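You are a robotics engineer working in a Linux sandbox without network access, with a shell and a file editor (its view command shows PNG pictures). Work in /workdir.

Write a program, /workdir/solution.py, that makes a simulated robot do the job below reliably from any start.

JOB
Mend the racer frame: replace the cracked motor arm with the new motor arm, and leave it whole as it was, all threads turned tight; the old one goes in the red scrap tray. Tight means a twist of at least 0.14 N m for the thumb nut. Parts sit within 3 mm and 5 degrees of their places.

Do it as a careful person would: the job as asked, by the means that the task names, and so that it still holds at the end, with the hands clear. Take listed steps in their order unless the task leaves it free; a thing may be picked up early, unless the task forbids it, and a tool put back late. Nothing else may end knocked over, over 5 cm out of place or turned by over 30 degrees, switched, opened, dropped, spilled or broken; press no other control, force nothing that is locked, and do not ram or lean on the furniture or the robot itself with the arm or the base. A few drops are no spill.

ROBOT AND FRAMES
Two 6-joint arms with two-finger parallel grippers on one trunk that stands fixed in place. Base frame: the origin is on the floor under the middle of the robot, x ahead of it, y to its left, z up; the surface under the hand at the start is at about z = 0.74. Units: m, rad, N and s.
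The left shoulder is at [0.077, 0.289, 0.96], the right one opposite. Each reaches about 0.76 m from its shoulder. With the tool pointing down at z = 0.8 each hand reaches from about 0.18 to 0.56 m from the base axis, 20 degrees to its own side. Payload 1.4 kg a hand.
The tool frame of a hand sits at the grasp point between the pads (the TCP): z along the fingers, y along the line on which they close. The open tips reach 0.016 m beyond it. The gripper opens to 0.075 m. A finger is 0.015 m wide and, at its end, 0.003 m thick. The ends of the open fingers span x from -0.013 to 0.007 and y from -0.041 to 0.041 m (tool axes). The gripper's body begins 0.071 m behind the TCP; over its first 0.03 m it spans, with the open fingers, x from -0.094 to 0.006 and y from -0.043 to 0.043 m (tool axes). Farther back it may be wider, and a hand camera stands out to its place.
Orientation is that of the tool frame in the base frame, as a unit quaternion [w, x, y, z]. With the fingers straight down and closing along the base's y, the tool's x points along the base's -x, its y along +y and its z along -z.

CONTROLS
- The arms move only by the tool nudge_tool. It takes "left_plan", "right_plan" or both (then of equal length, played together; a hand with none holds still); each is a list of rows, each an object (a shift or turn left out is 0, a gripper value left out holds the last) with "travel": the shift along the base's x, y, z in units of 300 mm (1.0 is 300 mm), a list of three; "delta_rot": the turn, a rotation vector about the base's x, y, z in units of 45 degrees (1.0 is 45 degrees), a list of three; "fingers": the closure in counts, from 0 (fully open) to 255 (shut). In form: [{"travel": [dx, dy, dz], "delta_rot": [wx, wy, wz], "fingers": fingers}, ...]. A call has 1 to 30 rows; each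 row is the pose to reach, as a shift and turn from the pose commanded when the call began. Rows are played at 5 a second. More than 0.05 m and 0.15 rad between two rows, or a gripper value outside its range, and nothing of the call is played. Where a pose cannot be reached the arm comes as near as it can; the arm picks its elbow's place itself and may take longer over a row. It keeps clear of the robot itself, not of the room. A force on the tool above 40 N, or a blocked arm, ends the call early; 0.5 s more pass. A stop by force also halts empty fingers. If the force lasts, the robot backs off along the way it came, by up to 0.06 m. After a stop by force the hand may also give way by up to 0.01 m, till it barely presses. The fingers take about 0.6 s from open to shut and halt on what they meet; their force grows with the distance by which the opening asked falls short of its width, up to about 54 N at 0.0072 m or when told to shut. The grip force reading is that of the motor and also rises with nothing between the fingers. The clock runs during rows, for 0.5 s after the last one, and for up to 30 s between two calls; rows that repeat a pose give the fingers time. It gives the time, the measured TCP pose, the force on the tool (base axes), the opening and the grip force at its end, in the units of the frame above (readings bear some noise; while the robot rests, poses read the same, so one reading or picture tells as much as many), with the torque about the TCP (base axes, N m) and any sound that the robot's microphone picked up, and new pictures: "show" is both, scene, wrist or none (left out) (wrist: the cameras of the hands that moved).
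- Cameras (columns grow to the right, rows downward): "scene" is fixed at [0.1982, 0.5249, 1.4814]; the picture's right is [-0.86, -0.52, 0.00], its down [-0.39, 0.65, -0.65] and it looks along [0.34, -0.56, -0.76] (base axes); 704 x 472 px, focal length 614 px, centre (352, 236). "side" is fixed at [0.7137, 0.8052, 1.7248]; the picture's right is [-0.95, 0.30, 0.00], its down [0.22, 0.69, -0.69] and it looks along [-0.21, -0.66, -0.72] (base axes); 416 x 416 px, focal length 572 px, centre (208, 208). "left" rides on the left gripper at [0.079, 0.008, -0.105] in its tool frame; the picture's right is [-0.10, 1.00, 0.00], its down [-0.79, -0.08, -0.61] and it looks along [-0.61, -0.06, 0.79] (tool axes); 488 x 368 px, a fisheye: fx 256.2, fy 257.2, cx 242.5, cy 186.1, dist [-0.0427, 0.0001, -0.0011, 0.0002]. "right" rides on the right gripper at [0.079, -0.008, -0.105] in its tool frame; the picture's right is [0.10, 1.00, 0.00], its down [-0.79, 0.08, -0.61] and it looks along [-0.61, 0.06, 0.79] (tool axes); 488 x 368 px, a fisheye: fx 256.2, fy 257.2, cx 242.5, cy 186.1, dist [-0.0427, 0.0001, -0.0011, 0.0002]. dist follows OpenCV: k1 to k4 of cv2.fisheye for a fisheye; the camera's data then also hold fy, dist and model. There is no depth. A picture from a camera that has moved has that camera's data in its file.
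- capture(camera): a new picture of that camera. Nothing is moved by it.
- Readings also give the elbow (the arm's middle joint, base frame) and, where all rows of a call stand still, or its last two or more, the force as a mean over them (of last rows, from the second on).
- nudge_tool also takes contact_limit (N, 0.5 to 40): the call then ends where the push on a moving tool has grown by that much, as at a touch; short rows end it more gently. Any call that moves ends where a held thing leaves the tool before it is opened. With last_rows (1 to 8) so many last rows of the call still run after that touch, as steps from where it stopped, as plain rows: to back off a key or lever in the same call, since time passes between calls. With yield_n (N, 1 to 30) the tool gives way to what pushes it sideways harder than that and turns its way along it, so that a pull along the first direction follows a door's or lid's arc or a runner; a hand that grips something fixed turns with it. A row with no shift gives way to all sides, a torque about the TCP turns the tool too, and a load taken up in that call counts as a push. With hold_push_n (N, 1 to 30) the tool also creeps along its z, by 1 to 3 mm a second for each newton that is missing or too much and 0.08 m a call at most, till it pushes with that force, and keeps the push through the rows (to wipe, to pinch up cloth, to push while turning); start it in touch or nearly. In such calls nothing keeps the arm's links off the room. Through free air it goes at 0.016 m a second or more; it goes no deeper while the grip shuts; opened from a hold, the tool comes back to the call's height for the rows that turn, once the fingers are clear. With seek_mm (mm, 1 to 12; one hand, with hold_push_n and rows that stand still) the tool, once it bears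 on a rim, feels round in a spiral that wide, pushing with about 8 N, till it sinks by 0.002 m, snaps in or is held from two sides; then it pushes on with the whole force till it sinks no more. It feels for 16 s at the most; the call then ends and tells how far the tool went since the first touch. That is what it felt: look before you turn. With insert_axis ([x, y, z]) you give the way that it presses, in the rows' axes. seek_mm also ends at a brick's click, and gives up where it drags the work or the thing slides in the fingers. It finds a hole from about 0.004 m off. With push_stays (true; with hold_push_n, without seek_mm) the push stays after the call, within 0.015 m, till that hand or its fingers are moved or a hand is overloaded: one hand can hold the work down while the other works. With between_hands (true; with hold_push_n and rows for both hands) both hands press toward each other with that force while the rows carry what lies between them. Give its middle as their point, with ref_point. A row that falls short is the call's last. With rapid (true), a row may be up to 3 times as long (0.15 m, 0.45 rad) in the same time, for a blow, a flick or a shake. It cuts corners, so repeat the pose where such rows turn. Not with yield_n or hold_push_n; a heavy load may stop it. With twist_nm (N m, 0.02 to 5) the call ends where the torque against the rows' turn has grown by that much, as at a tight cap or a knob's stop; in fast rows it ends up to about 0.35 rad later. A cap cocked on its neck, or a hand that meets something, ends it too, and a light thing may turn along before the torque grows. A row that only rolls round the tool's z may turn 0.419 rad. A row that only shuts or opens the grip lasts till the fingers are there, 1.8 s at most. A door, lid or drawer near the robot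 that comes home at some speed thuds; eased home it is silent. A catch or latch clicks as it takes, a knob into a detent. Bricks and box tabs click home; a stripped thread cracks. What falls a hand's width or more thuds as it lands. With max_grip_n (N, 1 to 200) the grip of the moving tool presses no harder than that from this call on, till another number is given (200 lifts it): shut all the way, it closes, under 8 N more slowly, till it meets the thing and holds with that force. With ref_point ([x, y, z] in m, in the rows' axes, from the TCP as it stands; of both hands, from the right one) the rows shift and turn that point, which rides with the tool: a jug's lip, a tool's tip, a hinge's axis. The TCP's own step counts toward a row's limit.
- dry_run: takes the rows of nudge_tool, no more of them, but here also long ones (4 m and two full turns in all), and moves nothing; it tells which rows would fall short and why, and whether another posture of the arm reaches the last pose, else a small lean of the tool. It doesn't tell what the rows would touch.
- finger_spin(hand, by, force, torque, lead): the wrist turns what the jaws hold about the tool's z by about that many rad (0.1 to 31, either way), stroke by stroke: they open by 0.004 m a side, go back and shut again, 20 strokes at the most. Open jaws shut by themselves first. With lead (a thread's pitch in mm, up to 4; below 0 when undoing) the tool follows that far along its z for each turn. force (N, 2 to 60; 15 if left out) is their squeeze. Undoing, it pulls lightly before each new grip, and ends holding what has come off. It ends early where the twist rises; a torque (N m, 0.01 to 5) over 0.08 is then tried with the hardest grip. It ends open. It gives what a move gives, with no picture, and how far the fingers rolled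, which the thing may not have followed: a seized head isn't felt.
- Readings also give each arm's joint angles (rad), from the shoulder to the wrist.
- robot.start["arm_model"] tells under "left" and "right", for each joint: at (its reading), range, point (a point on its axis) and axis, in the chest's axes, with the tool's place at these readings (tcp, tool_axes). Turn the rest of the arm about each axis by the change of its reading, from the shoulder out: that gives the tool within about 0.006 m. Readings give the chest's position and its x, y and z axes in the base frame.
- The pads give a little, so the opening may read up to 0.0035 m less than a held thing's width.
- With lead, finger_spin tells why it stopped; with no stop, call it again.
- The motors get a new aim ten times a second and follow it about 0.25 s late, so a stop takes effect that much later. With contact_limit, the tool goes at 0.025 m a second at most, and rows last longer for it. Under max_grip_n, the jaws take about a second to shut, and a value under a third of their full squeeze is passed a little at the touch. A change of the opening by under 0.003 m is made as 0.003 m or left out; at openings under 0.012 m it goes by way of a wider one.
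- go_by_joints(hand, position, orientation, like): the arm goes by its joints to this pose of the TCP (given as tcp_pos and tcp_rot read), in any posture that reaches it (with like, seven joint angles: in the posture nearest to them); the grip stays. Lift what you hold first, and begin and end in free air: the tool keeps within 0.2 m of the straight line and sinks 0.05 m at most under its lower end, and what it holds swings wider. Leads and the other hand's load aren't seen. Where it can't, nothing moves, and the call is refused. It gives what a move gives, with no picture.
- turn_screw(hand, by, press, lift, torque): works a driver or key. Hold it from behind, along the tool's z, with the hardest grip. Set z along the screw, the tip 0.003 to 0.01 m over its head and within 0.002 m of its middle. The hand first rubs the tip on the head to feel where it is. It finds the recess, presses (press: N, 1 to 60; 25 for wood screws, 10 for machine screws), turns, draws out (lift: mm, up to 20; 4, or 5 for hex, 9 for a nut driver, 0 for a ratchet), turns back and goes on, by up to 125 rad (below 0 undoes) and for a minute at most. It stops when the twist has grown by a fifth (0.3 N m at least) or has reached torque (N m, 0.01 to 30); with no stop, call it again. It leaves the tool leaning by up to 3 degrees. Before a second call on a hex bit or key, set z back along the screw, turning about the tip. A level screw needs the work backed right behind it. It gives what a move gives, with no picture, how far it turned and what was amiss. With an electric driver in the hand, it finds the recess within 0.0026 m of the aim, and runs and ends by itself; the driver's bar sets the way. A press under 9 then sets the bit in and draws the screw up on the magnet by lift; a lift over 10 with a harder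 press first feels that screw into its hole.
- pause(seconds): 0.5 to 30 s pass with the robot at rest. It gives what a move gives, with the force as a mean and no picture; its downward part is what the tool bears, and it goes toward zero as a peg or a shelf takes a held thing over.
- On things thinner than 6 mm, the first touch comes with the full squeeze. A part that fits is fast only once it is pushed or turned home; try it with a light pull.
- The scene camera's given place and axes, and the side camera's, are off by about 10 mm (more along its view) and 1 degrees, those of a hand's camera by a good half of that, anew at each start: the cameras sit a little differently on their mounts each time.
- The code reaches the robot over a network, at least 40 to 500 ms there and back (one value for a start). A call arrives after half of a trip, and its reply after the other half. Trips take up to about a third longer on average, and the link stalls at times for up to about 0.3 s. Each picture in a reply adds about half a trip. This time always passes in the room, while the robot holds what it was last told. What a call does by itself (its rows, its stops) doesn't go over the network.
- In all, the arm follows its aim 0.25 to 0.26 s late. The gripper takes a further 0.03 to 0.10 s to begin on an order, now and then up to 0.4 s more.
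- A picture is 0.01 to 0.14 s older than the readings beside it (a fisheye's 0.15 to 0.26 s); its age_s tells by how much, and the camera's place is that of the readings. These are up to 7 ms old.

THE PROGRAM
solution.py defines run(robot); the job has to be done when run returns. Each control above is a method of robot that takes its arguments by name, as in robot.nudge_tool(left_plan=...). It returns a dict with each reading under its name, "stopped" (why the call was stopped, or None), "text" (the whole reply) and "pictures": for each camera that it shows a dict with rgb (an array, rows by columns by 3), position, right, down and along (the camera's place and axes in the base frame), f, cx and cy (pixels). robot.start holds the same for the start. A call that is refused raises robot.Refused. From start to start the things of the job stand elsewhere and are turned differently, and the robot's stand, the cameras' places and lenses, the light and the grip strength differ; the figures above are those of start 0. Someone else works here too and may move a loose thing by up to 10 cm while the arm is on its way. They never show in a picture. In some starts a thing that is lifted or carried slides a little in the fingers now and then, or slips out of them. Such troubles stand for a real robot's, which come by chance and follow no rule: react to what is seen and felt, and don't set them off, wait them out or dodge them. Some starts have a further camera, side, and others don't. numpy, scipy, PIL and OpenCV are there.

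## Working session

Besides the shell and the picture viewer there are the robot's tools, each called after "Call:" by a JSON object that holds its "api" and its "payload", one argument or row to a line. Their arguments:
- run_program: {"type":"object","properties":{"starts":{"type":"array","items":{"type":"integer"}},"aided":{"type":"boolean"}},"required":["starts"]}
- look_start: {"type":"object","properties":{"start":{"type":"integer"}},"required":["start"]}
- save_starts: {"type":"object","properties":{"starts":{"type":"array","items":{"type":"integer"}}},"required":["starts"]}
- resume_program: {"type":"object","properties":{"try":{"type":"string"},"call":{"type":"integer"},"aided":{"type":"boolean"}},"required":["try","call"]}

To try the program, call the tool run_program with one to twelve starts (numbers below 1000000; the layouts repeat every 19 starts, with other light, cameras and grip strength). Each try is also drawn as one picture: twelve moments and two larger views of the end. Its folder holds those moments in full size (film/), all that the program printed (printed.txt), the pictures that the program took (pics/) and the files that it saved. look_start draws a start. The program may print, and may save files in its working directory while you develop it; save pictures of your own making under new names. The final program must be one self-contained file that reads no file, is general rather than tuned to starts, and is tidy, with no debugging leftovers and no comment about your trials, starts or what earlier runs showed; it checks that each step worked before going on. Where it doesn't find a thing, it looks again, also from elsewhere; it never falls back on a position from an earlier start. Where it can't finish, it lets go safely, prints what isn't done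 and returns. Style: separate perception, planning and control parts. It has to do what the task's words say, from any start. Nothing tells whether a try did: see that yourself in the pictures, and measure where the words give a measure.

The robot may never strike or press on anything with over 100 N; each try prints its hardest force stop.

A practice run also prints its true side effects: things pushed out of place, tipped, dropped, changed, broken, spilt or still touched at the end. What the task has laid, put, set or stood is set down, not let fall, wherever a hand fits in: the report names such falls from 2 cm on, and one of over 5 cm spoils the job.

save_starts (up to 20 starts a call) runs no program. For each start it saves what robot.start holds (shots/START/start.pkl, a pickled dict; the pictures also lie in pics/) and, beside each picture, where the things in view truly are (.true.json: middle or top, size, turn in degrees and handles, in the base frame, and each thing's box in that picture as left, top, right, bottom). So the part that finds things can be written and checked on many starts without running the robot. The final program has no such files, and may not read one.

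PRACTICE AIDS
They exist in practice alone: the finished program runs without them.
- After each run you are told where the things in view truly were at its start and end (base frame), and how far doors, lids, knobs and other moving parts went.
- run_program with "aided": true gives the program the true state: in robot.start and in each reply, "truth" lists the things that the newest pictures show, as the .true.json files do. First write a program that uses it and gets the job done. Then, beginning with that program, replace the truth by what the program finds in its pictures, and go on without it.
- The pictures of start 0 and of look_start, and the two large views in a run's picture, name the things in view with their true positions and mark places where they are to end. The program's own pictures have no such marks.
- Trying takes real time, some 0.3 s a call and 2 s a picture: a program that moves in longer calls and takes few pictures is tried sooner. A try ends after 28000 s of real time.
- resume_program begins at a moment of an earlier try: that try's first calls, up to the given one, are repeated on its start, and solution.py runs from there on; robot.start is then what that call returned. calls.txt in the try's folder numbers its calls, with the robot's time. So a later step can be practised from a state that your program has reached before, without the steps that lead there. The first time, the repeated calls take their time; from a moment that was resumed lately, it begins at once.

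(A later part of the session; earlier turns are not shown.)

```bash
cd /workdir/dev; cat fit.py find.py arm.py bench.py
```

```text
EDGE_NOISE = 0.8
MODEL_SLACK = spread(0.1, 0.05)
WIDE, NEAR = (10, 8, 6, 4, 2.5, 1.5, 1.5), (6, 4, 2.5, 1.5, 1.5)
SEARCH_SIGMAS, SEARCH_STEPS, SEARCH_COUNTS = 4.5, np.array([4.0, 3.0, 3.0]), (3, 16, 20)


class Sighting:
    """A group of bodies in one picture, among others that may hide it: brings the belief in line with its edges."""

    def __init__(self, view, camera, group, others):
        self.view, self.camera, self.belief, self.group = view, camera, camera.belief, group
        self.bodies = group + [body for body in others if body not in group]
        self.agreeing, self.expected = np.zeros((2, len(group)))

    def frames(self, bodies):
        back = inverse(self.camera.world)
        return np.array([back @ body.world for body in bodies])

    def outline(self):
        return Outline(self.view, [body.shape for body in self.bodies], self.frames(self.bodies), len(self.group))

    @property
    def share(self):
        """The share of the expected edges that the last fit found."""
        return self.agreeing.sum() / max(1, self.expected.sum())

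    def misses(self, body):
        """Whether the last fit failed to find a body of the group that should have shown."""
        k = self.group.index(body)
        return self.expected[k] >= 12 and self.agreeing[k] < 0.6 * self.expected[k]

    def slack(self, body):
        """How far a fit of the body's outline may be off; a small body's size tells little about its distance."""
        sight = np.r_[unit(carry(inverse(body.world), self.camera.world[:3, 3])), np.zeros(3)]
        return MODEL_SLACK + np.outer(sight, sight) * body.range_slack ** 2

    def guesses(self):
        """Likely changes of the errors under which the picture shows many of the group's edges, the best first."""
        outline, frames = self.outline(), self.frames(self.group)
        outline.thin_out(250)
        if len(outline.points) < 12:
            return
        seen, slope = outline.seen(frames), self.group[0].slope_against(self.camera)
        values, vectors = np.linalg.eigh(slope @ self.belief.doubt @ slope.T)
        twists = vectors * np.sqrt(np.maximum(values, 0))
        shifts, turns = np.split(adjoint(frames[0]) @ twists, 2)
        motions = shifts.T + np.cross(turns.T, seen[:, None])
        flow = (self.view.project(seen[:, None] + 1e-3 * motions) - self.view.project(seen)[:, None]) / 1e-3
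        blur, ways = (found[..., -3:] for found in np.linalg.eigh(np.einsum("eic,ejc->ij", flow, flow) / len(seen)))
        counts = np.minimum(np.round(np.sqrt(np.abs(blur)) * SEARCH_SIGMAS / SEARCH_STEPS), SEARCH_COUNTS)
        grid = np.stack(np.meshgrid(*(np.arange(-n, n + 1) * SEARCH_SIGMAS / max(n, 1) for n in counts)), -1).reshape(-1, 3)
        grid = grid[np.linalg.norm(grid, axis=1) <= SEARCH_SIGMAS]
        trials = grid @ ways.T
        score = outline.support(self.view.project(seen[:, None] + np.einsum("ti,eic->etc", trials, motions))).mean(0)
        score -= 0.003 * (grid ** 2).sum(1)
        for _ in range(3):
            best = score.argmax()
            if score[best] < 0.15:
                return
            yield self.belief.explain(slope, twists @ trials[best])
            score[(grid - grid[best]) ** 2 @ blur < 6 ** 2] = 0

    def fit(self, change, reaches=NEAR):
        """Refine the belief on the group's edges, beginning at a change of the errors."""
        belief, memory = self.belief, self.belief.remember()
        belief.recall(memory, change)
        doubt, trusted = belief.doubt, np.ones(len(self.group), bool)
        for reach in reaches:
            outline = self.outline()
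            if not len(outline.points):
                break
            found, clarity = outline.match(self.frames(self.group), reach)
            slopes = {k: self.group[k].slope_against(self.camera) for k in np.unique(outline.owner) if trusted[k]}
            for _ in range(3):
                gaps, jacobian = outline.gaps(self.frames(self.group), found)
                weights = clarity / (1 + (gaps / (0.3 * reach)) ** 2) / EDGE_NOISE ** 2
                stiffness, pull = np.zeros_like(doubt), np.zeros(len(doubt))
                for k, slope in slopes.items():
                    own = outline.owner == k
                    weighted = jacobian[own].T * weights[own]
                    soften = slope.T @ np.linalg.inv(np.eye(6) + weighted @ jacobian[own] @ self.slack(self.group[k]))
                    stiffness += soften @ weighted @ jacobian[own] @ slope
                    pull += soften @ weighted @ gaps[own]
                doubt = np.linalg.solve(np.eye(len(doubt)) + memory[1] @ stiffness, memory[1])
                change = doubt @ (stiffness @ change - pull)
                belief.recall(memory, change)
            agree = (np.abs(outline.gaps(self.frames(self.group), found)[0]) < 1.0) & (clarity > 0.3)
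            self.agreeing, self.expected = (np.bincount(outline.owner, counted, len(self.group)) for counted in (agree, None))
            trusted = (self.agreeing > 0.4 * self.expected) | (reach > 3)
        belief.doubt = (doubt + doubt.T) / 2

    def confirm(self, changes=None, reaches=NEAR, least=12):
        """Fit from one guess after another. Gives whether one was borne out; if none was, the belief stays."""
        memory = self.belief.remember()
        for change in self.guesses() if changes is None else changes:
            self.fit(change, reaches)
            if self.share > 0.55 and self.agreeing.sum() >= least:
                return True
            self.belief.recall(memory)
        return False
CELL = 3 * MM
WORK_AREA = np.array([[0.12, -0.48], [0.72, 0.63]])


def table_look(view, camera):
    """The table's look in a picture: the commonest bright hue over the work area."""
    spots = np.stack(np.meshgrid(*(np.linspace(low, high, 60) for low, high in WORK_AREA.T), TABLE_HEIGHT), -1)
    pixels = view.project(carry(inverse(camera), spots[:, :, 0]))
    looks = look_of(view.sample(pixels))[view.shows(pixels)]
    looks = looks[(looks[:, 0] > 4.1) & (np.abs(looks[:, 1] - 0.3) < 0.35) & (np.abs(looks[:, 2]) < 0.2)]
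    if len(looks) < 30:
        return np.array(LOOKS["table"])
    crowd = (np.abs(looks[:, 1] - looks[:, 1, None]) < 0.04).sum(1)
    return np.median(looks[np.abs(looks[:, 1] - looks[crowd.argmax(), 1]) < 0.07], axis=0)


class Overhead:
    """A picture seen as from above: how much each spot of the work area looks like each kind of surface."""

    def __init__(self, view, camera, table, covers=()):
        self.view, self.back = view, inverse(camera)
        shade, blue, green = np.moveaxis(look_of(cv2.GaussianBlur(view.rgb, (0, 0), 0.8)) - table, -1, 0)
        plain = ramp(np.abs(green), 0.25, 0.13)
        red = ramp(blue, -0.6, -0.85) * ramp(green, -0.15, -0.3)
        leaf = ramp(green, 0.2, 0.35) * ramp(blue, -0.3, -0.45)
        wide = np.ones((5, 5))
        self.kinds = {
            "table": plain * ramp(np.abs(blue), 0.17, 0.1) * ramp(shade, -1.2, -0.8),
            "grey": plain * np.maximum(ramp(blue, -0.08, -0.16) * ramp(blue, -0.6, -0.45), ramp(shade, -0.5, -0.9)),
            "black": cv2.dilate(ramp(shade - cv2.blur(shade, (11, 11)), -0.1, -0.35), wide),
            "purple": cv2.blur(cv2.dilate(ramp(green, -0.15, -0.3) * ramp(blue, -0.1, 0.05), wide), (3, 3)),
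            "green": leaf, "not green": 1 - leaf, "red": red, "not red": 1 - red}
        self.clear = np.ones(shade.shape, np.float32)
        if covers:
            coarse = np.stack(np.meshgrid(*(np.arange(2, size, 4) for size in shade.shape[::-1])), -1)
            depth = first_hits([c.shape for c in covers], [self.back @ c.world for c in covers], view.rays(coarse.reshape(-1, 2)))[0]
            free = np.isinf(depth).reshape(coarse.shape[:2]).astype(np.float32)
            self.clear = cv2.resize(cv2.erode(free, np.ones((3, 3))), shade.shape[::-1])

    def layer(self, kind, xs, ys, height, unseen):
        spots = np.stack(np.meshgrid(xs, ys, TABLE_HEIGHT + height, indexing="ij"), -1)[:, :, 0]
        pixels = self.view.project(carry(self.back, spots)).astype(np.float32)
        seen = self.view.shows(pixels) * cv2.remap(self.clear, pixels, None, cv2.INTER_LINEAR)
        return (seen * cv2.remap(self.kinds[kind], pixels, None, cv2.INTER_LINEAR) + (1 - seen) * unseen).astype(np.float32)

    def locate(self, marks, area, yaws, allowed=None):
        """The pose on the table at which a thing's marks fit best, and how well they do, from 0 to 1."""
        border = math.ceil(max(math.hypot(x, y) for spots in marks.values() for x, y, _ in spots) * MM / CELL)
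        xs, ys = (np.arange(low - border * CELL, high + border * CELL, CELL) for low, high in np.transpose(area))
        layers = {(kind, z): self.layer(kind, xs, ys, z * MM, 0.45)
                  for kind, spots in marks.items() for z in {spot[2] for spot in spots}}
        xs, ys = xs[border:-border], ys[border:-border]
        start = np.ones((len(xs), len(ys)), np.float32)
        if allowed:
            start *= allowed(np.stack(np.meshgrid(xs, ys, indexing="ij"), -1))
        best = 0.0, flat_pose(xs[0], ys[0], TABLE_HEIGHT)
        for yaw in yaws:
            score = start.copy()
            for kind, spots in marks.items():
                cells = border + np.round(carry(flat_pose(0, 0, 0, yaw), spots) * MM / CELL).astype(int)
                score *= sum(layers[kind, spot[2]][i:i + len(xs), j:j + len(ys)] for spot, (i, j, _) in zip(spots, cells)) / len(spots)
            score = cv2.blur(score, (3, 3)) / 2 + score / 2
            i, j = np.unravel_index(score.argmax(), score.shape)
            if score[i, j] > best[0]:
                best = float(score[i, j]), flat_pose(xs[i], ys[j], TABLE_HEIGHT, yaw)
        return best


STEADY_ERRORS = np.array([40, 40, 55, 55, 40, 40]) * 1e-3
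PASSING_ERRORS = np.array([5, 5, 7, 7, 5, 5]) * 1e-3
BASE_ERRORS, FINGERTIP_ERRORS = np.full(3, 2 * MM), np.full(3, 4 * MM)


class Arm:
    """Where a hand truly is: its readings corrected by steady joint offsets, a shifted base and passing errors."""

    def __init__(self, belief, start, side):
        chest = pose(start["chest position"], Rotation.from_matrix(np.array(start["chest axes"]).T).as_matrix())
        self.belief, self.side, self.chain = belief, side, Chain(start["arm_model"][side], chest)
        self.state, self.joints, self.pictured_joints = np.zeros(15), self.chain.zero, self.chain.zero
        belief.enrol(self, np.diag(np.r_[STEADY_ERRORS, BASE_ERRORS, PASSING_ERRORS] ** 2))
        working = pose((0.45, self.chain.tool[1, 3], TABLE_HEIGHT + 0.04), self.chain.tool[:3, :3])
        jacobian = self.chain.forward(self.chain.solve(working, self.joints)[0])[1]
        belief.impose(belief.rows(self, np.pad(jacobian[:3], ((0, 0), (0, 9)))), np.zeros(3), FINGERTIP_ERRORS)
        self.fingers = Body(belief, frame=np.eye(4), parent=self)
        self.note(start)
        mount = inverse(self.read) @ View(start["pictures"][side]).reported
        self.camera = Body(belief, frame=mount, parent=self, covariance=spread(6, 0.5))

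    def note(self, reply):
        """Take in the readings of a reply; the passing errors change as the arm moves."""
        w, x, y, z = reply[self.side + "_tcp_rot"]
        self.read = pose(reply[self.side + "_tcp_pos"], Rotation.from_quat([x, y, z, w]).as_matrix())
        self.opening = reply[self.side + "_grip_width"]
        joints = self.chain.reconcile(np.array(reply[self.side + "_joint angles"])[MOVING_JOINTS], self.read)
        travel = np.abs(joints - self.joints)
        play, kept = 0.0004 + np.minimum(0.002, travel / 2 + travel.max() / 20), 1.0
        if self.side in reply.get("pictures", {}):
            kept, self.pictured_joints = math.exp(-np.abs(joints - self.pictured_joints).max() / 0.5), joints
        fade = np.r_[np.ones(9), np.full(6, kept)]
        self.joints, self.state = joints, self.state * fade
        self.belief.restate(self, self.belief.rows(self, np.diag(fade)))
        self.belief.loosen(self, np.diag(np.r_[np.zeros(9), PASSING_ERRORS ** 2 * (1 - kept ** 2) + play ** 2]))

    @staticmethod
    def shifted(state, change):
        return state + change

    @property
    def joint_errors(self):
        return self.state[:6] + self.state[9:]

    def world_at(self, joints):
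        return pose(self.state[6:9]) @ self.chain.tool_at(joints + self.joint_errors)

    @property
    def world(self):
        return self.world_at(self.joints)

    def slope(self):
        tool, jacobian = self.chain.forward(self.joints + self.joint_errors)
        about = adjoint(pose(tool[:3, 3] + self.state[6:9]))
        return self.belief.rows(self, about @ np.hstack([jacobian, np.eye(6)[:, :3], jacobian]))

    def joints_for(self, goal, seed=None):
        """The joint readings that put the tool truly at a pose, and whether they do."""
        chain = self.chain.shifted(self.joint_errors)
        return chain.solve(pose(-self.state[6:9]) @ goal, chain.guess(goal) if seed is None else seed)


class Bench:
    """What is known about the things on the table, and the ways to measure them in pictures."""

    def __init__(self, start):
        belief = self.belief = Belief()
        self.arms = {side: Arm(belief, start, side) for side in ("left", "right")}
        self.views = {name: View(picture) for name, picture in start["pictures"].items()}
        self.fixed_cameras = [name for name in self.views if name not in self.arms]
        self.cameras = {name: self.arms[name].camera if name in self.arms else
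                        Body(belief, frame=view.reported, covariance=spread(12, 1.2)) for name, view in self.views.items()}
        self.tables = {name: table_look(view, view.reported) for name, view in self.views.items()}
        self.table = Body(belief, TABLE_SHAPE, flat_pose(0, 0, TABLE_HEIGHT))
        self.jig, self.body = Body(belief, JIG_SHAPE), Body(belief, BODY_SHAPE)
        self.fitted = [Part(belief, ARM) for _ in ARM_SEATS]
        self.nuts = [Part(belief, NUT) for _ in NUT_SEATS]
        self.plate, self.spare, self.tray = Part(belief, PLATE), Part(belief, ARM), Part(belief, TRAY)
        self.parts = [*self.fitted, *self.nuts, self.plate, self.spare, self.tray]
        for arm in self.arms.values():
            self.calibrate(arm)

    def calibrate(self, arm):
        """Measure how a hand's camera sits on its mount, from the fingers' outline."""
        view, camera = self.views[arm.side], arm.camera
        arm.fingers.shape = finger_shapes(arm.opening, True)
        backdrop = Body(self.belief, BACKDROP_SHAPE, np.eye(4), camera)
        sighting = Sighting(view, camera, [arm.fingers], [backdrop])
        outline, frames = sighting.outline(), sighting.frames([arm.fingers])
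        span = np.arange(-16, 16.1) * MM
        shifts = np.stack(np.meshgrid(span, span, span[::4]), -1).reshape(-1, 3)
        support = outline.support(view.project(outline.seen(frames)[:, None] - shifts)).mean(0)
        change = np.zeros(len(self.belief.doubt))
        change[camera.span][:3] = shifts[(support - 0.003 * (shifts ** 2).sum(1) / (6 * MM) ** 2).argmax()]
        sighting.fit(change, (4, 3, 2.5, 1.5, 1.5))

    @property
    def things(self):
        return [thing for thing in (self.table, self.jig, self.body, *self.parts) if thing.placed]

    @property
    def racer(self):
        return [self.body, self.jig, *(part for part in self.parts if part.parent is self.body)]

    def load_of(self, name):
        """The part in the hand that carries this camera, if there is one."""
        return next((part for part in self.parts if name in self.arms and part.parent is self.arms[name]), None)

    def covers(self, name):
        if name not in self.arms:
            return []
        self.arms[name].fingers.shape = finger_shapes(self.arms[name].opening)
        return [self.arms[name].fingers]

    def overhead(self, name):
        load = [self.load_of(name)] if self.load_of(name) else []
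        return Overhead(self.views[name], self.cameras[name].world, self.tables[name], self.covers(name) + load)

    def sighting(self, name, group):
        return Sighting(self.views[name], self.cameras[name], group, self.things + self.covers(name))

    def find_racer(self, name):
        """Search a picture for the whole racer. Gives whether it was found."""
        score, frame = self.overhead(name).locate(RACER_MARKS, WORK_AREA, np.arange(-90, 90, 5) * DEG)
        self.jig.put(frame, flat_spread(40, 6))
        self.body.put(np.eye(4), flat_spread(0.5, 0.4), self.jig)
        for part, seat in zip(self.fitted, ARM_SEATS):
            part.put(seat, flat_spread(0.4, 0.5), self.body)
        self.plate.put(PLATE_SEAT, flat_spread(0.4, 0.3), self.body)
        for nut, seat in zip(self.nuts, NUT_SEATS):
            nut.put(seat, spread(0.2, 0), self.body)
        return self.register(name)

    def register(self, name):
        """Bring a picture in line with the racer, which may show well away from where it is expected."""
        centre, camera = self.jig.world, self.cameras[name]
        marks = {look: spots for look, spots in RACER_MARKS.items() if look != "green" or self.plate.parent is self.body}
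        _, frame = self.overhead(name).locate(marks, centre[:2, 3] + [[-0.11], [0.11]], yaw_of(centre) + np.arange(-15, 16, 3) * DEG)
        twist = twist_between(np.eye(4), inverse(centre) @ frame, np.zeros(3))
        change = self.belief.explain(self.jig.slope_against(camera), twist, spread(1, 1))
        return self.sighting(name, self.racer).confirm([change], WIDE, 60)

    def find_cracked(self):
        """The fitted arm that bears the red tape, or None if no picture shows it clearly."""
        scores = np.zeros(len(self.fitted))
        for name in self.views:
            overhead = self.overhead(name)
            for k, part in enumerate(self.fitted):
                x, y, z = carry(part.world, (79 * MM, 0, 6 * MM))
                scores[k] = max(scores[k], overhead.layer("red", [x - CELL, x, x + CELL], [y - CELL, y, y + CELL], z - TABLE_HEIGHT, 0).mean())
        if scores.max() < 0.5 or np.sort(scores)[-2] > 0.25:
            return None
        cracked = self.fitted[scores.argmax()]
        cracked.kind, cracked.shape = CRACKED, CRACKED.shape
        return cracked

    def see_racer(self, name, target=None):
        """Measure the racer and what sits on it. Gives whether it shows, with the target in its place."""
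        for part in self.racer[2:]:
            if part.kind is not NUT:
                part.jostle(0.1, 0.2)
        self.body.loosen(flat_spread(0.1, 0.1))
        sighting = self.sighting(name, self.racer)
        return sighting.confirm(least=60) and not (target in self.racer[2:] and sighting.misses(target))

    def see_load(self, name):
        """Measure how the part in a hand sits: as before, or slid along the pads if that fits clearly better."""
        load, before = self.load_of(name), self.belief.remember()
        best = 0, before
        for chance, handicap in ((spread(0.05, 0.1), 0), (spread((3, 0.5, 3), (1, 6, 1)), 0.12)):
            load.loosen(chance, inverse(load.state) @ pose((0, 0, 8 * MM)))
            sighting = self.sighting(name, [load])
            if sighting.confirm() and sighting.share - handicap > best[0]:
                best = sighting.share - handicap, self.belief.remember()
            self.belief.recall(before)
        self.belief.recall(best[1])

    def observe(self, name, target=None):
        """Update the estimate from a camera's newest picture. Gives whether the target shows where it is expected."""
        if self.load_of(name):
            self.see_load(name)
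        racer_seen = self.see_racer(name, target)
        if target is None or target in self.racer:
            return target is None or racer_seen
        target.jostle(0.7, 1)
        return self.sighting(name, [target]).confirm()

    def racer_lift(self, name, point):
        """How far a picture shows the racer lifted off its jig under a point of the room; infinite if it isn't seen."""
        memory, local = self.belief.remember(), carry(inverse(self.body.world), point)
        self.body.loosen(spread((0.7, 0.7, 2.5), (1.5, 1.5, 0.7)))
        seen = self.see_racer(name)
        lift = carry(self.body.state, local)[2] - local[2] if seen else math.inf
        self.belief.recall(memory)
        return lift

    def search(self, name, part, rejected=(), area=WORK_AREA):
        """Search a picture for a part that lies on the table. Gives how well its marks fit, and its rough pose."""
        taken = [*rejected, *(other.world[:2, 3] for other in self.parts if other.placed and other is not part
                              and other.kind.holes == part.kind.holes and other.kind is not TRAY)]
        yaws = np.arange(0, 360 / part.kind.symmetry, 5) * DEG if part.kind.symmetry else [0.0]

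        def allowed(spots):
            return np.all([np.linalg.norm(spots - spot, axis=-1) > 15 * MM for spot in taken], axis=0)

        score, frame = self.overhead(name).locate(part.kind.marks, area, yaws, allowed)
        if part.kind.symmetry == 2 and abs(wrap(yaw_of(frame) - yaw_of(part.world))) > 90 * DEG:
            frame = frame @ flat_pose(0, 0, 0, math.pi)
        return score, frame

    def pinpoint(self, name, part, rough):
        """Measure a part that a close picture should show near a rough pose. Gives whether it is there."""
        _, frame = self.search(name, part, area=rough[:2, 3] + [[-0.035], [0.035]])
        part.put(frame, flat_spread(4, 5))
        if part is not self.tray:
            part.state = raised(frame, TRAY_FLOOR * self.in_tray(part) + JIG_FLOOR * part.within(self.jig, JIG_OUTSIDE))
        part.placed = self.observe(name, part)
        return part.placed

    def see_askew(self, name, part):
        """Measure a part that may sit askew on the racer. Gives whether it was found."""
        part.loosen(spread(4, 4), pose(part.holes().mean(0)))
        return self.sighting(name, [part]).confirm()

    def in_tray(self, part):
        return part.placed and self.tray.placed and part.within(self.tray, TRAY_INSIDE)

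    def seated(self, part, seat, leeway):
        """Whether a part sits on the racer, in line with a seat and no more than the leeway above it."""
        across, up = offsets(part.state, seat, part.holes())
        return part.parent is self.body and across < 2.5 * MM and up < leeway

    def room(self, names, ignored):
        """Grid lines over the work area, and the distance from each crossing to what isn't bare table."""
        xs, ys = (np.arange(low, high, CELL) for low, high in WORK_AREA.T)
        bare = np.max([self.overhead(name).layer("table", xs, ys, 0, 0) for name in names], axis=0)
        bare = np.pad(cv2.medianBlur(bare, 3)[1:-1, 1:-1] > 0.5, 1).astype(np.uint8)
        for part in self.parts:
            if part.placed and part is not ignored:
                for i, j in np.round((part.spine()[:, :2] - WORK_AREA[0]) / CELL).astype(int):
                    cv2.circle(bare, (int(j), int(i)), 3, 0, -1)
        return xs, ys, cv2.distanceTransform(bare, cv2.DIST_L2, 5) * CELL
```

```bash
cd /workdir/dev; cat plan.py hand.py
```

```text
TOOL_DOWN = np.diag([-1.0, 1.0, -1.0])
LEANS = np.array([10, 0, 20, -10, 30]) * DEG
FINGER_GAP = 9 * MM
JOINT_MARGIN = 0.08
LOW_OBSTACLES = 0.045
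# Corners of the gripper's body and of the hand's camera, in the tool's frame.
HAND_CORNERS = np.array([(x, y, -71) for x in (-94, -44, 6) for y in (-43, 0, 43)]
                        + [(79 + x, y, -105 + z) for x in (-20, 20) for y in (-28, 0, 28) for z in (-20, 20)]) * MM


def grip_pose(lean):
    """The tool's pose in a level frame at its fingertips; it leans so that the tips point away from the camera."""
    axes = turn((0, -lean, 0)) @ TOOL_DOWN
    position = -axes @ (-0.5 * MM, 0, 10 * MM)
    position[2] = (16 * math.cos(lean) + 5.5 * abs(math.sin(lean))) * MM
    return pose(position, axes)


def opening_for(part):
    return part.kind.width * MM + 2 * FINGER_GAP


@dataclass
class Hold:
    """How an arm takes a part: the fingers' heading in the part's frame, and their lean."""

    arm: Arm
    part: Part
    heading: float
    lean: float

    @property
    def frame(self):
        return flat_pose(*np.array(self.part.kind.spot) * MM, self.heading)

    @property
    def tool(self):
        return self.frame @ grip_pose(self.lean)


@dataclass
class Sweep:
    """The headings between which a leaning hand can turn about a stud."""

    lean: float
    low: float
    high: float


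class Planner:
    """Chooses holds, strokes and parking places that the arms reach without touching anything else."""

    def __init__(self, bench):
        self.bench = bench

    @staticmethod
    def ease(arm, tool, rise=0.015):
        """How far the joints stay from their limits at a tool pose and a little above it; negative if out of reach."""
        joints, reached = arm.joints_for(tool)
        if not reached:
            return -1.0
        above, reached = arm.joints_for(raised(tool, rise), joints)
        return min(map(arm.chain.margin, (joints, above))) - JOINT_MARGIN if reached else -1.0

    def fits(self, tool, part):
        """Whether the open hand stays clear of all things but the part."""
        rings = np.array([finger_rings(opening_for(part), side, 0) for side in (-1, 1)])
        fingers = np.vstack([(rings[:, :-1] + share * np.diff(rings, axis=1)).reshape(-1, 3) for share in (0, 0.25, 0.5, 0.75)])
        points = carry(tool, np.vstack([fingers, HAND_CORNERS]))
        for thing in self.bench.things:
            if thing is not part and thing is not self.bench.table:
                local = carry(inverse(thing.world), points)
                if any((local @ solid.planes[:, :3].T + solid.planes[:, 3]).max(1).min() < -1 * MM for solid in thing.shape):
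                    return False
        return points[len(fingers):, 2].min() > TABLE_HEIGHT + 10 * MM

    def rate(self, hold, frames):
        """How well a hold serves with its part at the best of some poses; negative if it doesn't."""
        rated = sorted(((self.ease(hold.arm, frame @ hold.tool), k) for k, frame in enumerate(frames)), reverse=True)
        return next((ease for ease, k in rated if ease > 0 and self.fits(frames[k] @ hold.tool, hold.part)), -1.0)

    def hold(self, part, arms, frame, goals=(), leans=LEANS):
        """The best hold for a part at a pose that also serves at one of the goals, or None."""
        headings = (0, math.pi) if part.kind.symmetry else np.arange(-180, 180, 20) * DEG
        for arm in arms:
            best, best_worth = None, -math.inf
            for hold in (Hold(arm, part, heading, lean) for lean in leans for heading in headings):
                ease = self.rate(hold, [frame])
                if ease > 0 and len(goals):
                    ease = min(ease, self.rate(hold, goals))
                worth = min(ease, 0.25) - 0.2 * abs(hold.lean - LEANS[0]) - 0.02 * abs(wrap(yaw_of(frame) + hold.heading))
                if ease > 0 and worth > best_worth:
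                    best, best_worth = hold, worth
            if best:
                return best
        return None

    def sweep(self, arm, seat):
        """The longest stroke about a stud, with no more lean than it takes."""
        headings = np.arange(-90, 91, 5) * DEG
        best = Sweep(0.0, 0.0, 0.0)
        for lean in np.arange(10, 36, 5) * DEG:
            tools = [flat_pose(*carry(seat, (0, 0, 7 * MM)), heading) @ grip_pose(lean) for heading in headings]
            steps = np.diff(np.r_[0, [self.ease(arm, tool, 0.006) > 0 for tool in tools], 0])
            for first, end in zip(np.flatnonzero(steps > 0), np.flatnonzero(steps < 0)):
                if headings[end - 1] - headings[first] > best.high - best.low + 12 * DEG:
                    best = Sweep(lean, headings[first], headings[end - 1])
        return best

    def parking(self, hold, room, acceptable=lambda frame: True):
        """A pose on bare table, near the racer, at which a held part can be set down; None if there is none."""
        xs, ys, distances = room
        spots = np.stack(np.meshgrid(xs[::4], ys[::4], indexing="ij"), -1).reshape(-1, 2)
        spine = np.array([(x * MM, 0, 0) for x in hold.part.kind.spine])
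        corners = carry(hold.tool, HAND_CORNERS)
        footprint = np.vstack([spine, corners[corners[:, 2] < LOW_OBSTACLES]])
        options = []
        for heading in np.arange(-90, 91, 30) * DEG:
            places = spots[:, None] + carry(flat_pose(0, 0, 0, heading - hold.heading), footprint)[:, :2]
            cells = np.round((places - WORK_AREA[0]) / CELL).astype(int)
            free = distances[tuple(np.clip(cells, 0, np.array(distances.shape) - 1).T)]
            free = free[:len(spine)].min(0) * (free.min(0) > 0.012)
            away = np.linalg.norm(places[:, :len(spine)].mean(1) - self.bench.jig.world[:2, 3], axis=1)
            costs = away - 4 * np.minimum(free, 0.055) + 0.03 * abs(heading)
            options += [(cost, *spot, heading) for cost, spot in zip(costs[free > 0.036], spots[free > 0.036])]
        for _, x, y, heading in sorted(options):
            frame = flat_pose(x, y, TABLE_HEIGHT, heading - hold.heading)
            near = np.linalg.norm(frame[:2, 3] - hold.arm.chain.points[0, :2]) < 0.48
            if near and self.rate(hold, [frame]) > 0.12 and acceptable(frame):
                return frame
        return None


FULL_OPENING = 0.075
TRAVEL_HEIGHT = TABLE_HEIGHT + 0.08
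# How far each joint's command must lead the joint before friction lets it follow, in rad.
DEAD_BAND = np.array([5, 15, 11, 12, 8, 7]) * 1e-3


class Setback(Exception):
    """Something went wrong that trying again may mend."""


def between(start, goal, step, angle=0.1):
    """Poses from one pose to another in steps that slow down at the end."""
    twist = twist_between(start, goal, start[:3, 3])
    count = max(1, math.ceil(max(np.linalg.norm(twist[:3]) / step, np.linalg.norm(twist[3:]) / angle)))
    shares = np.arange(1, count + 1) / count
    if count > 1:
        shares = np.r_[shares[:-1], 1 - 0.4 / count, 1 - 0.12 / count, 1]
    return [nudged(start, twist * share, start[:3, 3]) for share in shares]


class Hand:
    """Commands one arm, and keeps track of the pose that it was last told to take."""

    def __init__(self, robot, bench, side):
        self.robot, self.bench, self.side, self.arm = robot, bench, side, bench.arms[side]
        self.reply, self.aim_joints, self.hold = robot.start, self.arm.joints, None
        self.resting = self.squeezing = self.adrift = False

    def _plan(self, rows):
        """Rows of joint angles and openings as the robot takes them, with long ones cut in pieces."""
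        tool_at, last, plan = self.arm.chain.tool_at, self.aim_joints, []
        for joints, opening in rows:
            twist = twist_between(tool_at(last), tool_at(joints), tool_at(last)[:3, 3])
            count = max(1, math.ceil(max(np.linalg.norm(twist[:3]) / 0.046, np.linalg.norm(twist[3:]) / 0.147)))
            plan += [(last + (joints - last) * k / count, opening) for k in range(1, count + 1)]
            last = joints
        return plan

    def _row(self, joints, opening):
        aim = self.arm.chain.tool_at(self.aim_joints)
        twist = twist_between(aim, self.arm.chain.tool_at(joints), aim[:3, 3])
        row = {"travel": (twist[:3] / 0.3).tolist(), "delta_rot": (twist[3:] / (45 * DEG)).tolist()}
        if opening is not None:
            row["fingers"] = int(round(255 * (1 - min(1.0, opening / FULL_OPENING))))
        return row

    def play(self, rows, show="wrist", **options):
        """Command a list of (joint angles, opening or None) rows, and take a picture at the end."""
        rows, self.resting = self._plan(rows), False
        while rows:
            batch, rows = rows[:30], rows[30:]
            if batch[-1][1] is not None:
                self.squeezing = batch[-1][1] == 0
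            self.reply = self.robot.nudge_tool(**{self.side + "_plan": [self._row(*row) for row in batch]},
                                               show="none" if rows else show, **options)
            self.arm.note(self.reply)
            self.aim_joints = self.arm.joints if self.reply["stopped"] else batch[-1][0]
            self.adrift |= bool(self.reply["stopped"])
            if self.side in self.reply.get("pictures", {}):
                self.bench.views[self.side] = View(self.reply["pictures"][self.side])
            if self.hold and self.arm.opening < 0.6 * self.hold.part.kind.width * MM:
                part, self.hold = self.hold.part, None
                part.attach(None)
                part.placed = False
                raise Setback(f"the {part.kind.name} slipped out of the fingers")
            if self.reply["stopped"]:
                raise Setback(f"the {self.side} arm was stopped: {self.reply['stopped']}")

    def wait(self):
        """Stand still for a moment, and take a new picture."""
        self.play([(self.aim_joints, None)] * 3)

    def regain(self):
        """A stop leaves the commanded pose unknown: rise clear, and command the pose that the readings give."""
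        self.glide(self.above(self.arm.world))
        self.aim_joints, self.adrift = self.arm.joints, False
        self.reply = self.robot.go_by_joints(hand=self.side, position=self.reply[self.side + "_tcp_pos"],
                                             orientation=self.reply[self.side + "_tcp_rot"],
                                             like=self.reply[self.side + "_joint angles"])
        self.arm.note(self.reply)

    def rows_along(self, poses, opening=None):
        """Rows through true tool poses, each joint led by its dead band in the way it is going."""
        rows, last = [], self.arm.joints
        for goal in poses:
            joints = self.arm.joints_for(goal, last)[0]
            rows.append((self.arm.chain.within(joints + DEAD_BAND * np.clip((joints - last) / 0.002, -1, 1)), opening))
            last = joints
        return rows + rows[-1:]

    def glide(self, goal, step=0.01, opening=None):
        self.play(self.rows_along(between(self.arm.world, goal, step), opening))

    def bringing(self, frame):
        """The tool pose that brings the held part to a pose."""
        return frame @ inverse(self.hold.part.state)

    def lowest(self, tool):
        """The height of the fingertips or of the lowest point of the load, at a tool pose."""
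        points = [(0, 0, 0.016)]
        if self.hold:
            points += list(carry(inverse(self.arm.world), self.hold.part.spine()))
        return carry(tool, points)[:, 2].min()

    def above(self, tool):
        return raised(tool, max(0.0, TRAVEL_HEIGHT - self.lowest(tool)))

    def travel(self, goal, opening=None):
        """Go up to a safe height and across, the way the joints turn, to above a pose."""
        if self.squeezing and not self.hold:
            self.open(self.arm.opening + 2 * FINGER_GAP)
        if self.adrift:
            self.regain()
        start, end = self.above(self.arm.world), self.above(goal)
        first, last = self.arm.joints_for(start, self.arm.joints)[0], self.arm.joints_for(end)[0]
        count = math.ceil(np.abs(last - first).max() / 0.1) + 1
        shares = (1 - np.cos(np.arange(1, count) / count * math.pi)) / 4 + np.arange(1, count) / count / 2
        across = [self.above(self.arm.world_at(first + (last - first) * share)) for share in shares]
        rise = between(self.arm.world, start, 0.015)
        rows = self.rows_along(rise + across + [end])
        self.play([(joints, opening if k >= len(rise) else None) for k, (joints, _) in enumerate(rows)])

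    def steer(self, goal):
        """One small correction toward a pose: each joint is pushed on by what it still lacks."""
        miss = self.arm.joints_for(goal, self.arm.joints)[0] - self.arm.joints
        way = np.sign(miss) * (np.abs(miss) > 0.0008)
        lead = self.aim_joints - self.arm.joints
        lead = np.where(way, way * np.clip(way * lead, 0.25 * DEAD_BAND, 3 * DEAD_BAND), 0.8 * lead)
        self.play([(self.arm.chain.within(self.arm.joints + lead + 0.85 * miss), None)] * 2)

    def open(self, opening):
        """Stop pushing, then open the fingers."""
        self.hold = None
        self.play([(self.arm.joints, None)] * 2 + [(self.arm.joints, opening)] * 4)

    def shut(self, force):
        self.play([(self.aim_joints, 0.0)] * 7, max_grip_n=force)
```

```bash
cd /workdir/dev; cat skills.py
```

```text
GRIP_FORCE = 40
HOME = 2.8 * MM
REST_PLACES = {"left": (0.26, 0.37), "right": (0.26, -0.37)}
LOOKOUTS = [(0.40, 0.12), (0.36, 0.36), (0.26, 0.2), (0.40, -0.15), (0.28, -0.3)]
LOOKOUT_HEIGHT = TABLE_HEIGHT + 0.16


class Handler:
    """Finds parts, picks them up, and sets them down or fits them, under the eye of the hand's camera."""

    def __init__(self, robot):
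        self.robot, self.bench = robot, Bench(robot.start)
        self.planner = Planner(self.bench)
        self.hands = {side: Hand(robot, self.bench, side) for side in self.bench.arms}

    def refresh(self):
        for name in self.bench.fixed_cameras:
            self.bench.views[name] = View(self.robot.capture(camera=name)["pictures"][name])

    def rest(self, hand):
        if not hand.resting:
            hand.travel(pose((*REST_PLACES[hand.side], LOOKOUT_HEIGHT)) @ grip_pose(LEANS[0]))
            hand.resting = True

    def engage(self, side):
        """The hand of this side, with the other one out of its way."""
        for hand in self.hands.values():
            if hand.side != side:
                self.rest(hand)
        return self.hands[side]

    def holder(self):
        return next((hand for hand in self.hands.values() if hand.hold), None)

    def look_at(self, spot, height, target=None):
        """Bring a hand's camera over a spot. Gives the hand, and whether the target shows where it is expected."""
        hand = self.holder() or self.engage("left" if spot[1] > -0.03 else "right")
        x, y = spot[:2] - hand.arm.chain.points[0, :2]
        hand.travel(flat_pose(spot[0], spot[1], height, math.atan2(y, x)) @ grip_pose(20 * DEG))
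        return hand, self.bench.observe(hand.side, target)

    def seek(self, part, hand=None):
        """Find a part: on the racer if it was there, then in the pictures at hand, then from one lookout after another."""
        bench, rejected = self.bench, []
        if part.parent is bench.body:
            hand, seen = self.look_at(carry(part.world, np.array(part.kind.spot) * MM), TRAVEL_HEIGHT, part)
            if seen or bench.see_askew(hand.side, part):
                return
            part.attach(None)
        lookouts = sorted(LOOKOUTS, key=lambda spot: np.linalg.norm(spot - part.world[:2, 3]))
        for lookout in [None, *lookouts]:
            part.placed = False
            if lookout:
                hand, _ = self.look_at(lookout, LOOKOUT_HEIGHT)
            self.refresh()
            names = bench.fixed_cameras + ([hand.side] if hand else [])
            score, frame = max((bench.search(name, part, rejected) for name in names), key=lambda found: found[0])
            if score < 0.25:
                continue
            hand, _ = self.look_at(carry(frame, np.array(part.kind.spot) * MM), TRAVEL_HEIGHT)
            if bench.pinpoint(hand.side, part, frame):
                return
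            rejected.append(frame[:2, 3])
        raise Setback(f"the {part.kind.name} is nowhere to be seen")

    def check(self, hand, target):
        """Measure a thing in the hand's newest picture or a second one; if it has left its place, find it and start over."""
        if self.bench.observe(hand.side, target):
            return
        hand.wait()
        if self.bench.observe(hand.side, target):
            return
        if target is self.bench.body:
            self.bench.register(hand.side)
            raise Setback("the racer was not where it was expected")
        self.seek(target, hand)
        raise Setback(f"the {target.kind.name} was not where it was expected")

    def align(self, hand, target, goal, gaps, sideways, vertical, tries=12):
        """Correct the tool toward goal() until gaps() are within tolerance. Gives whether they came to be."""
        for _ in range(tries):
            across, up = gaps()
            if across < sideways and abs(up) < vertical:
                return True
            hand.steer(goal())
            self.check(hand, target)
        return False

    def close_in(self, hand, part, tool):
        """Bring the open fingers down around a part, to the tool pose that tool() gives."""
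        def gaps(height):
            across, up = offsets(hand.arm.world, raised(tool(), height), [(x, 0, 0.016) for x in (-0.02, 0.02)])
            return across, up - np.clip(up, 0, part.kind.leeway * MM)

        clear = (part.kind.height - part.kind.spot[2] + 10) * MM
        hand.travel(tool(), opening_for(part))
        self.check(hand, part)
        hand.glide(raised(tool(), clear))
        self.check(hand, part)
        self.align(hand, part, lambda: raised(tool(), clear), partial(gaps, clear), 2.5 * MM, 6 * MM)
        hand.glide(tool(), 0.005)
        self.check(hand, part)
        self.align(hand, part, tool, partial(gaps, 0), 1.5 * MM, 1.3 * MM, 6)
        across, up = gaps(0)
        if across > 3.5 * MM or abs(up) > 2.5 * MM:
            raise Setback(f"the fingers did not get around the {part.kind.name}")

    def take_hold(self, hand, hold):
        """Note that the shut fingers hold a part: centred between them and square to their pads."""
        part, forced = hold.part, [1, 3, 5]
        if abs(hand.arm.opening - part.kind.width * MM) > 3 * MM:
            raise Setback(f"the fingers did not shut on the {part.kind.name}")
        part.attach(hand.arm)
        part.loosen(spread((0.7, 20, 0.5), (10, 1, 20)), hold.frame)
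        slip = twist_between(np.eye(4), grip_pose(hold.lean) @ part.state @ hold.frame, np.zeros(3))
        slope = self.bench.belief.rows(part, adjoint(inverse(hold.frame)))
        self.bench.belief.impose(slope[forced], -slip[forced], (0.3 * MM, 0.7 * DEG, 0.5 * DEG))
        hand.hold = hold

    def draw_out(self, hand, rise):
        """Raise the held part off the racer in small steps. If the racer comes along, set it back and give False."""
        bench, part = self.bench, hand.hold.part
        start = inverse(bench.body.world) @ hand.arm.world
        for _ in range(14):
            risen = hand.arm.world[2, 3] - (bench.body.world @ start)[2, 3]
            if risen > rise:
                return True
            hand.steer(raised(bench.body.world @ start, max(risen, 0) + 4 * MM))
            bench.body.loosen(flat_spread(0.4, 0.4))
            if bench.racer_lift(hand.side, carry(part.world, part.holes().mean(0))) > 2 * MM:
                break
            bench.observe(hand.side)
        hand.glide(raised(bench.body.world @ start, -1 * MM), 0.002)
        bench.body.loosen(flat_spread(0.7, 0.7))
        return False

    def pick(self, hold):
        hand, part = self.engage(hold.arm.side), hold.part
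        self.close_in(hand, part, lambda: part.world @ hold.tool)
        seat = part.state if part.parent is self.bench.body else None
        hand.shut(GRIP_FORCE)
        self.take_hold(hand, hold)
        self.bench.observe(hand.side)
        if seat is not None and not self.draw_out(hand, (part.kind.depth + 1) * MM):
            self.let_go(hand, seat, self.bench.body)
            raise Setback(f"the {part.kind.name} clings to the racer")
        hand.glide(raised(hand.arm.world, 15 * MM), 0.005)
        self.bench.observe(hand.side)
        return hand

    def fetch(self, part, goals=(), leans=LEANS, sides=("left", "right")):
        """Get a part into a hand so that it can be put at one of the goals, if need be by way of a better place."""
        if self.holder():
            return self.holder()
        if not part.placed:
            self.seek(part)
        arms = [self.bench.arms[side] for side in sides]
        hold = self.planner.hold(part, arms, part.world, goals, leans)
        if hold:
            return self.pick(hold)
        hold = self.planner.hold(part, self.bench.arms.values(), part.world)
        if not hold:
            raise Setback(f"the {part.kind.name} cannot be reached")
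        self.park(self.pick(hold), lambda frame: self.planner.hold(part, arms, frame, goals, leans))
        return self.fetch(part, goals, leans, sides)

    def let_go(self, hand, frame, parent=None):
        """Open the fingers and rise. The part is then expected at a pose in the room, or in its parent."""
        part = hand.hold.part
        hand.open(opening_for(part))
        part.put(frame, flat_spread(3, 3) if parent is None else flat_spread(0.7, 0.7), parent)
        hand.glide(raised(hand.arm.world, (part.kind.height + 12) * MM), 0.006)
        self.check(hand, part)

    def set_down(self, hand, place, target=None):
        """Set the held part down on a level surface, at the pose that place() gives."""
        part = hand.hold.part
        hand.travel(hand.bringing(place()))
        self.check(hand, target)
        for height in (12 * MM, -7 * MM, -15 * MM):
            hand.glide(hand.bringing(raised(place(), height)), 0.01 if height > 0 else 0.004)
            self.check(hand, target)
            if height < 0 and offsets(part.world, raised(place(), height), part.holes())[1] > 3.5 * MM:
                break
        surface = place()[2, 3]
        part.bear_on(self.bench.table, surface - TABLE_HEIGHT, np.array([part.kind.spot[0] * MM, 0, 0]), 1 * MM)
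        self.let_go(hand, levelled(part.world, surface))

    def park(self, hand, acceptable=lambda frame: True):
        """Set the held part down on a bare spot of the table."""
        self.refresh()
        room = self.bench.room([hand.side, *self.bench.fixed_cameras], hand.hold.part)
        frame = self.planner.parking(hand.hold, room, acceptable)
        if frame is None:
            raise Setback(f"there is no room to set the {hand.hold.part.kind.name} down")
        self.set_down(hand, lambda: frame)

    def put_aside(self, part):
        if not part.placed:
            self.seek(part)
        if part.parent:
            self.park(self.fetch(part))

    def offer(self, hand, seat):
        """Line the held part up over a seat on the racer, and lower it as far as it goes. Gives what is left of the way."""
        part, body = hand.hold.part, self.bench.body
        poised = (part.kind.depth + 3) * MM

        def tool(height):
            return hand.bringing(raised(body.world @ seat, height))

        def gaps(height):
            return offsets(part.world, raised(body.world @ seat, height), part.holes())

        if gaps(0)[0] > 10 * MM:
            hand.travel(tool(0))
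            self.check(hand, body)
        for height, step in ((poised + 8 * MM, 0.008), (poised, 0.003)):
            hand.glide(tool(height), step)
            self.check(hand, body)
        self.align(hand, body, partial(tool, poised), partial(gaps, poised), 0.65 * MM, 2.2 * MM)
        stalls, lowest = 0, gaps(0)[1]
        while stalls < (1 if lowest < HOME else 4) and lowest > -0.5 * MM:
            hand.steer(tool(lowest - 3 * MM))
            self.check(hand, body)
            up = gaps(0)[1]
            stalls, lowest = 0 if up < lowest - 0.6 * MM else stalls + 1, min(up, lowest)
        return gaps(0)
```

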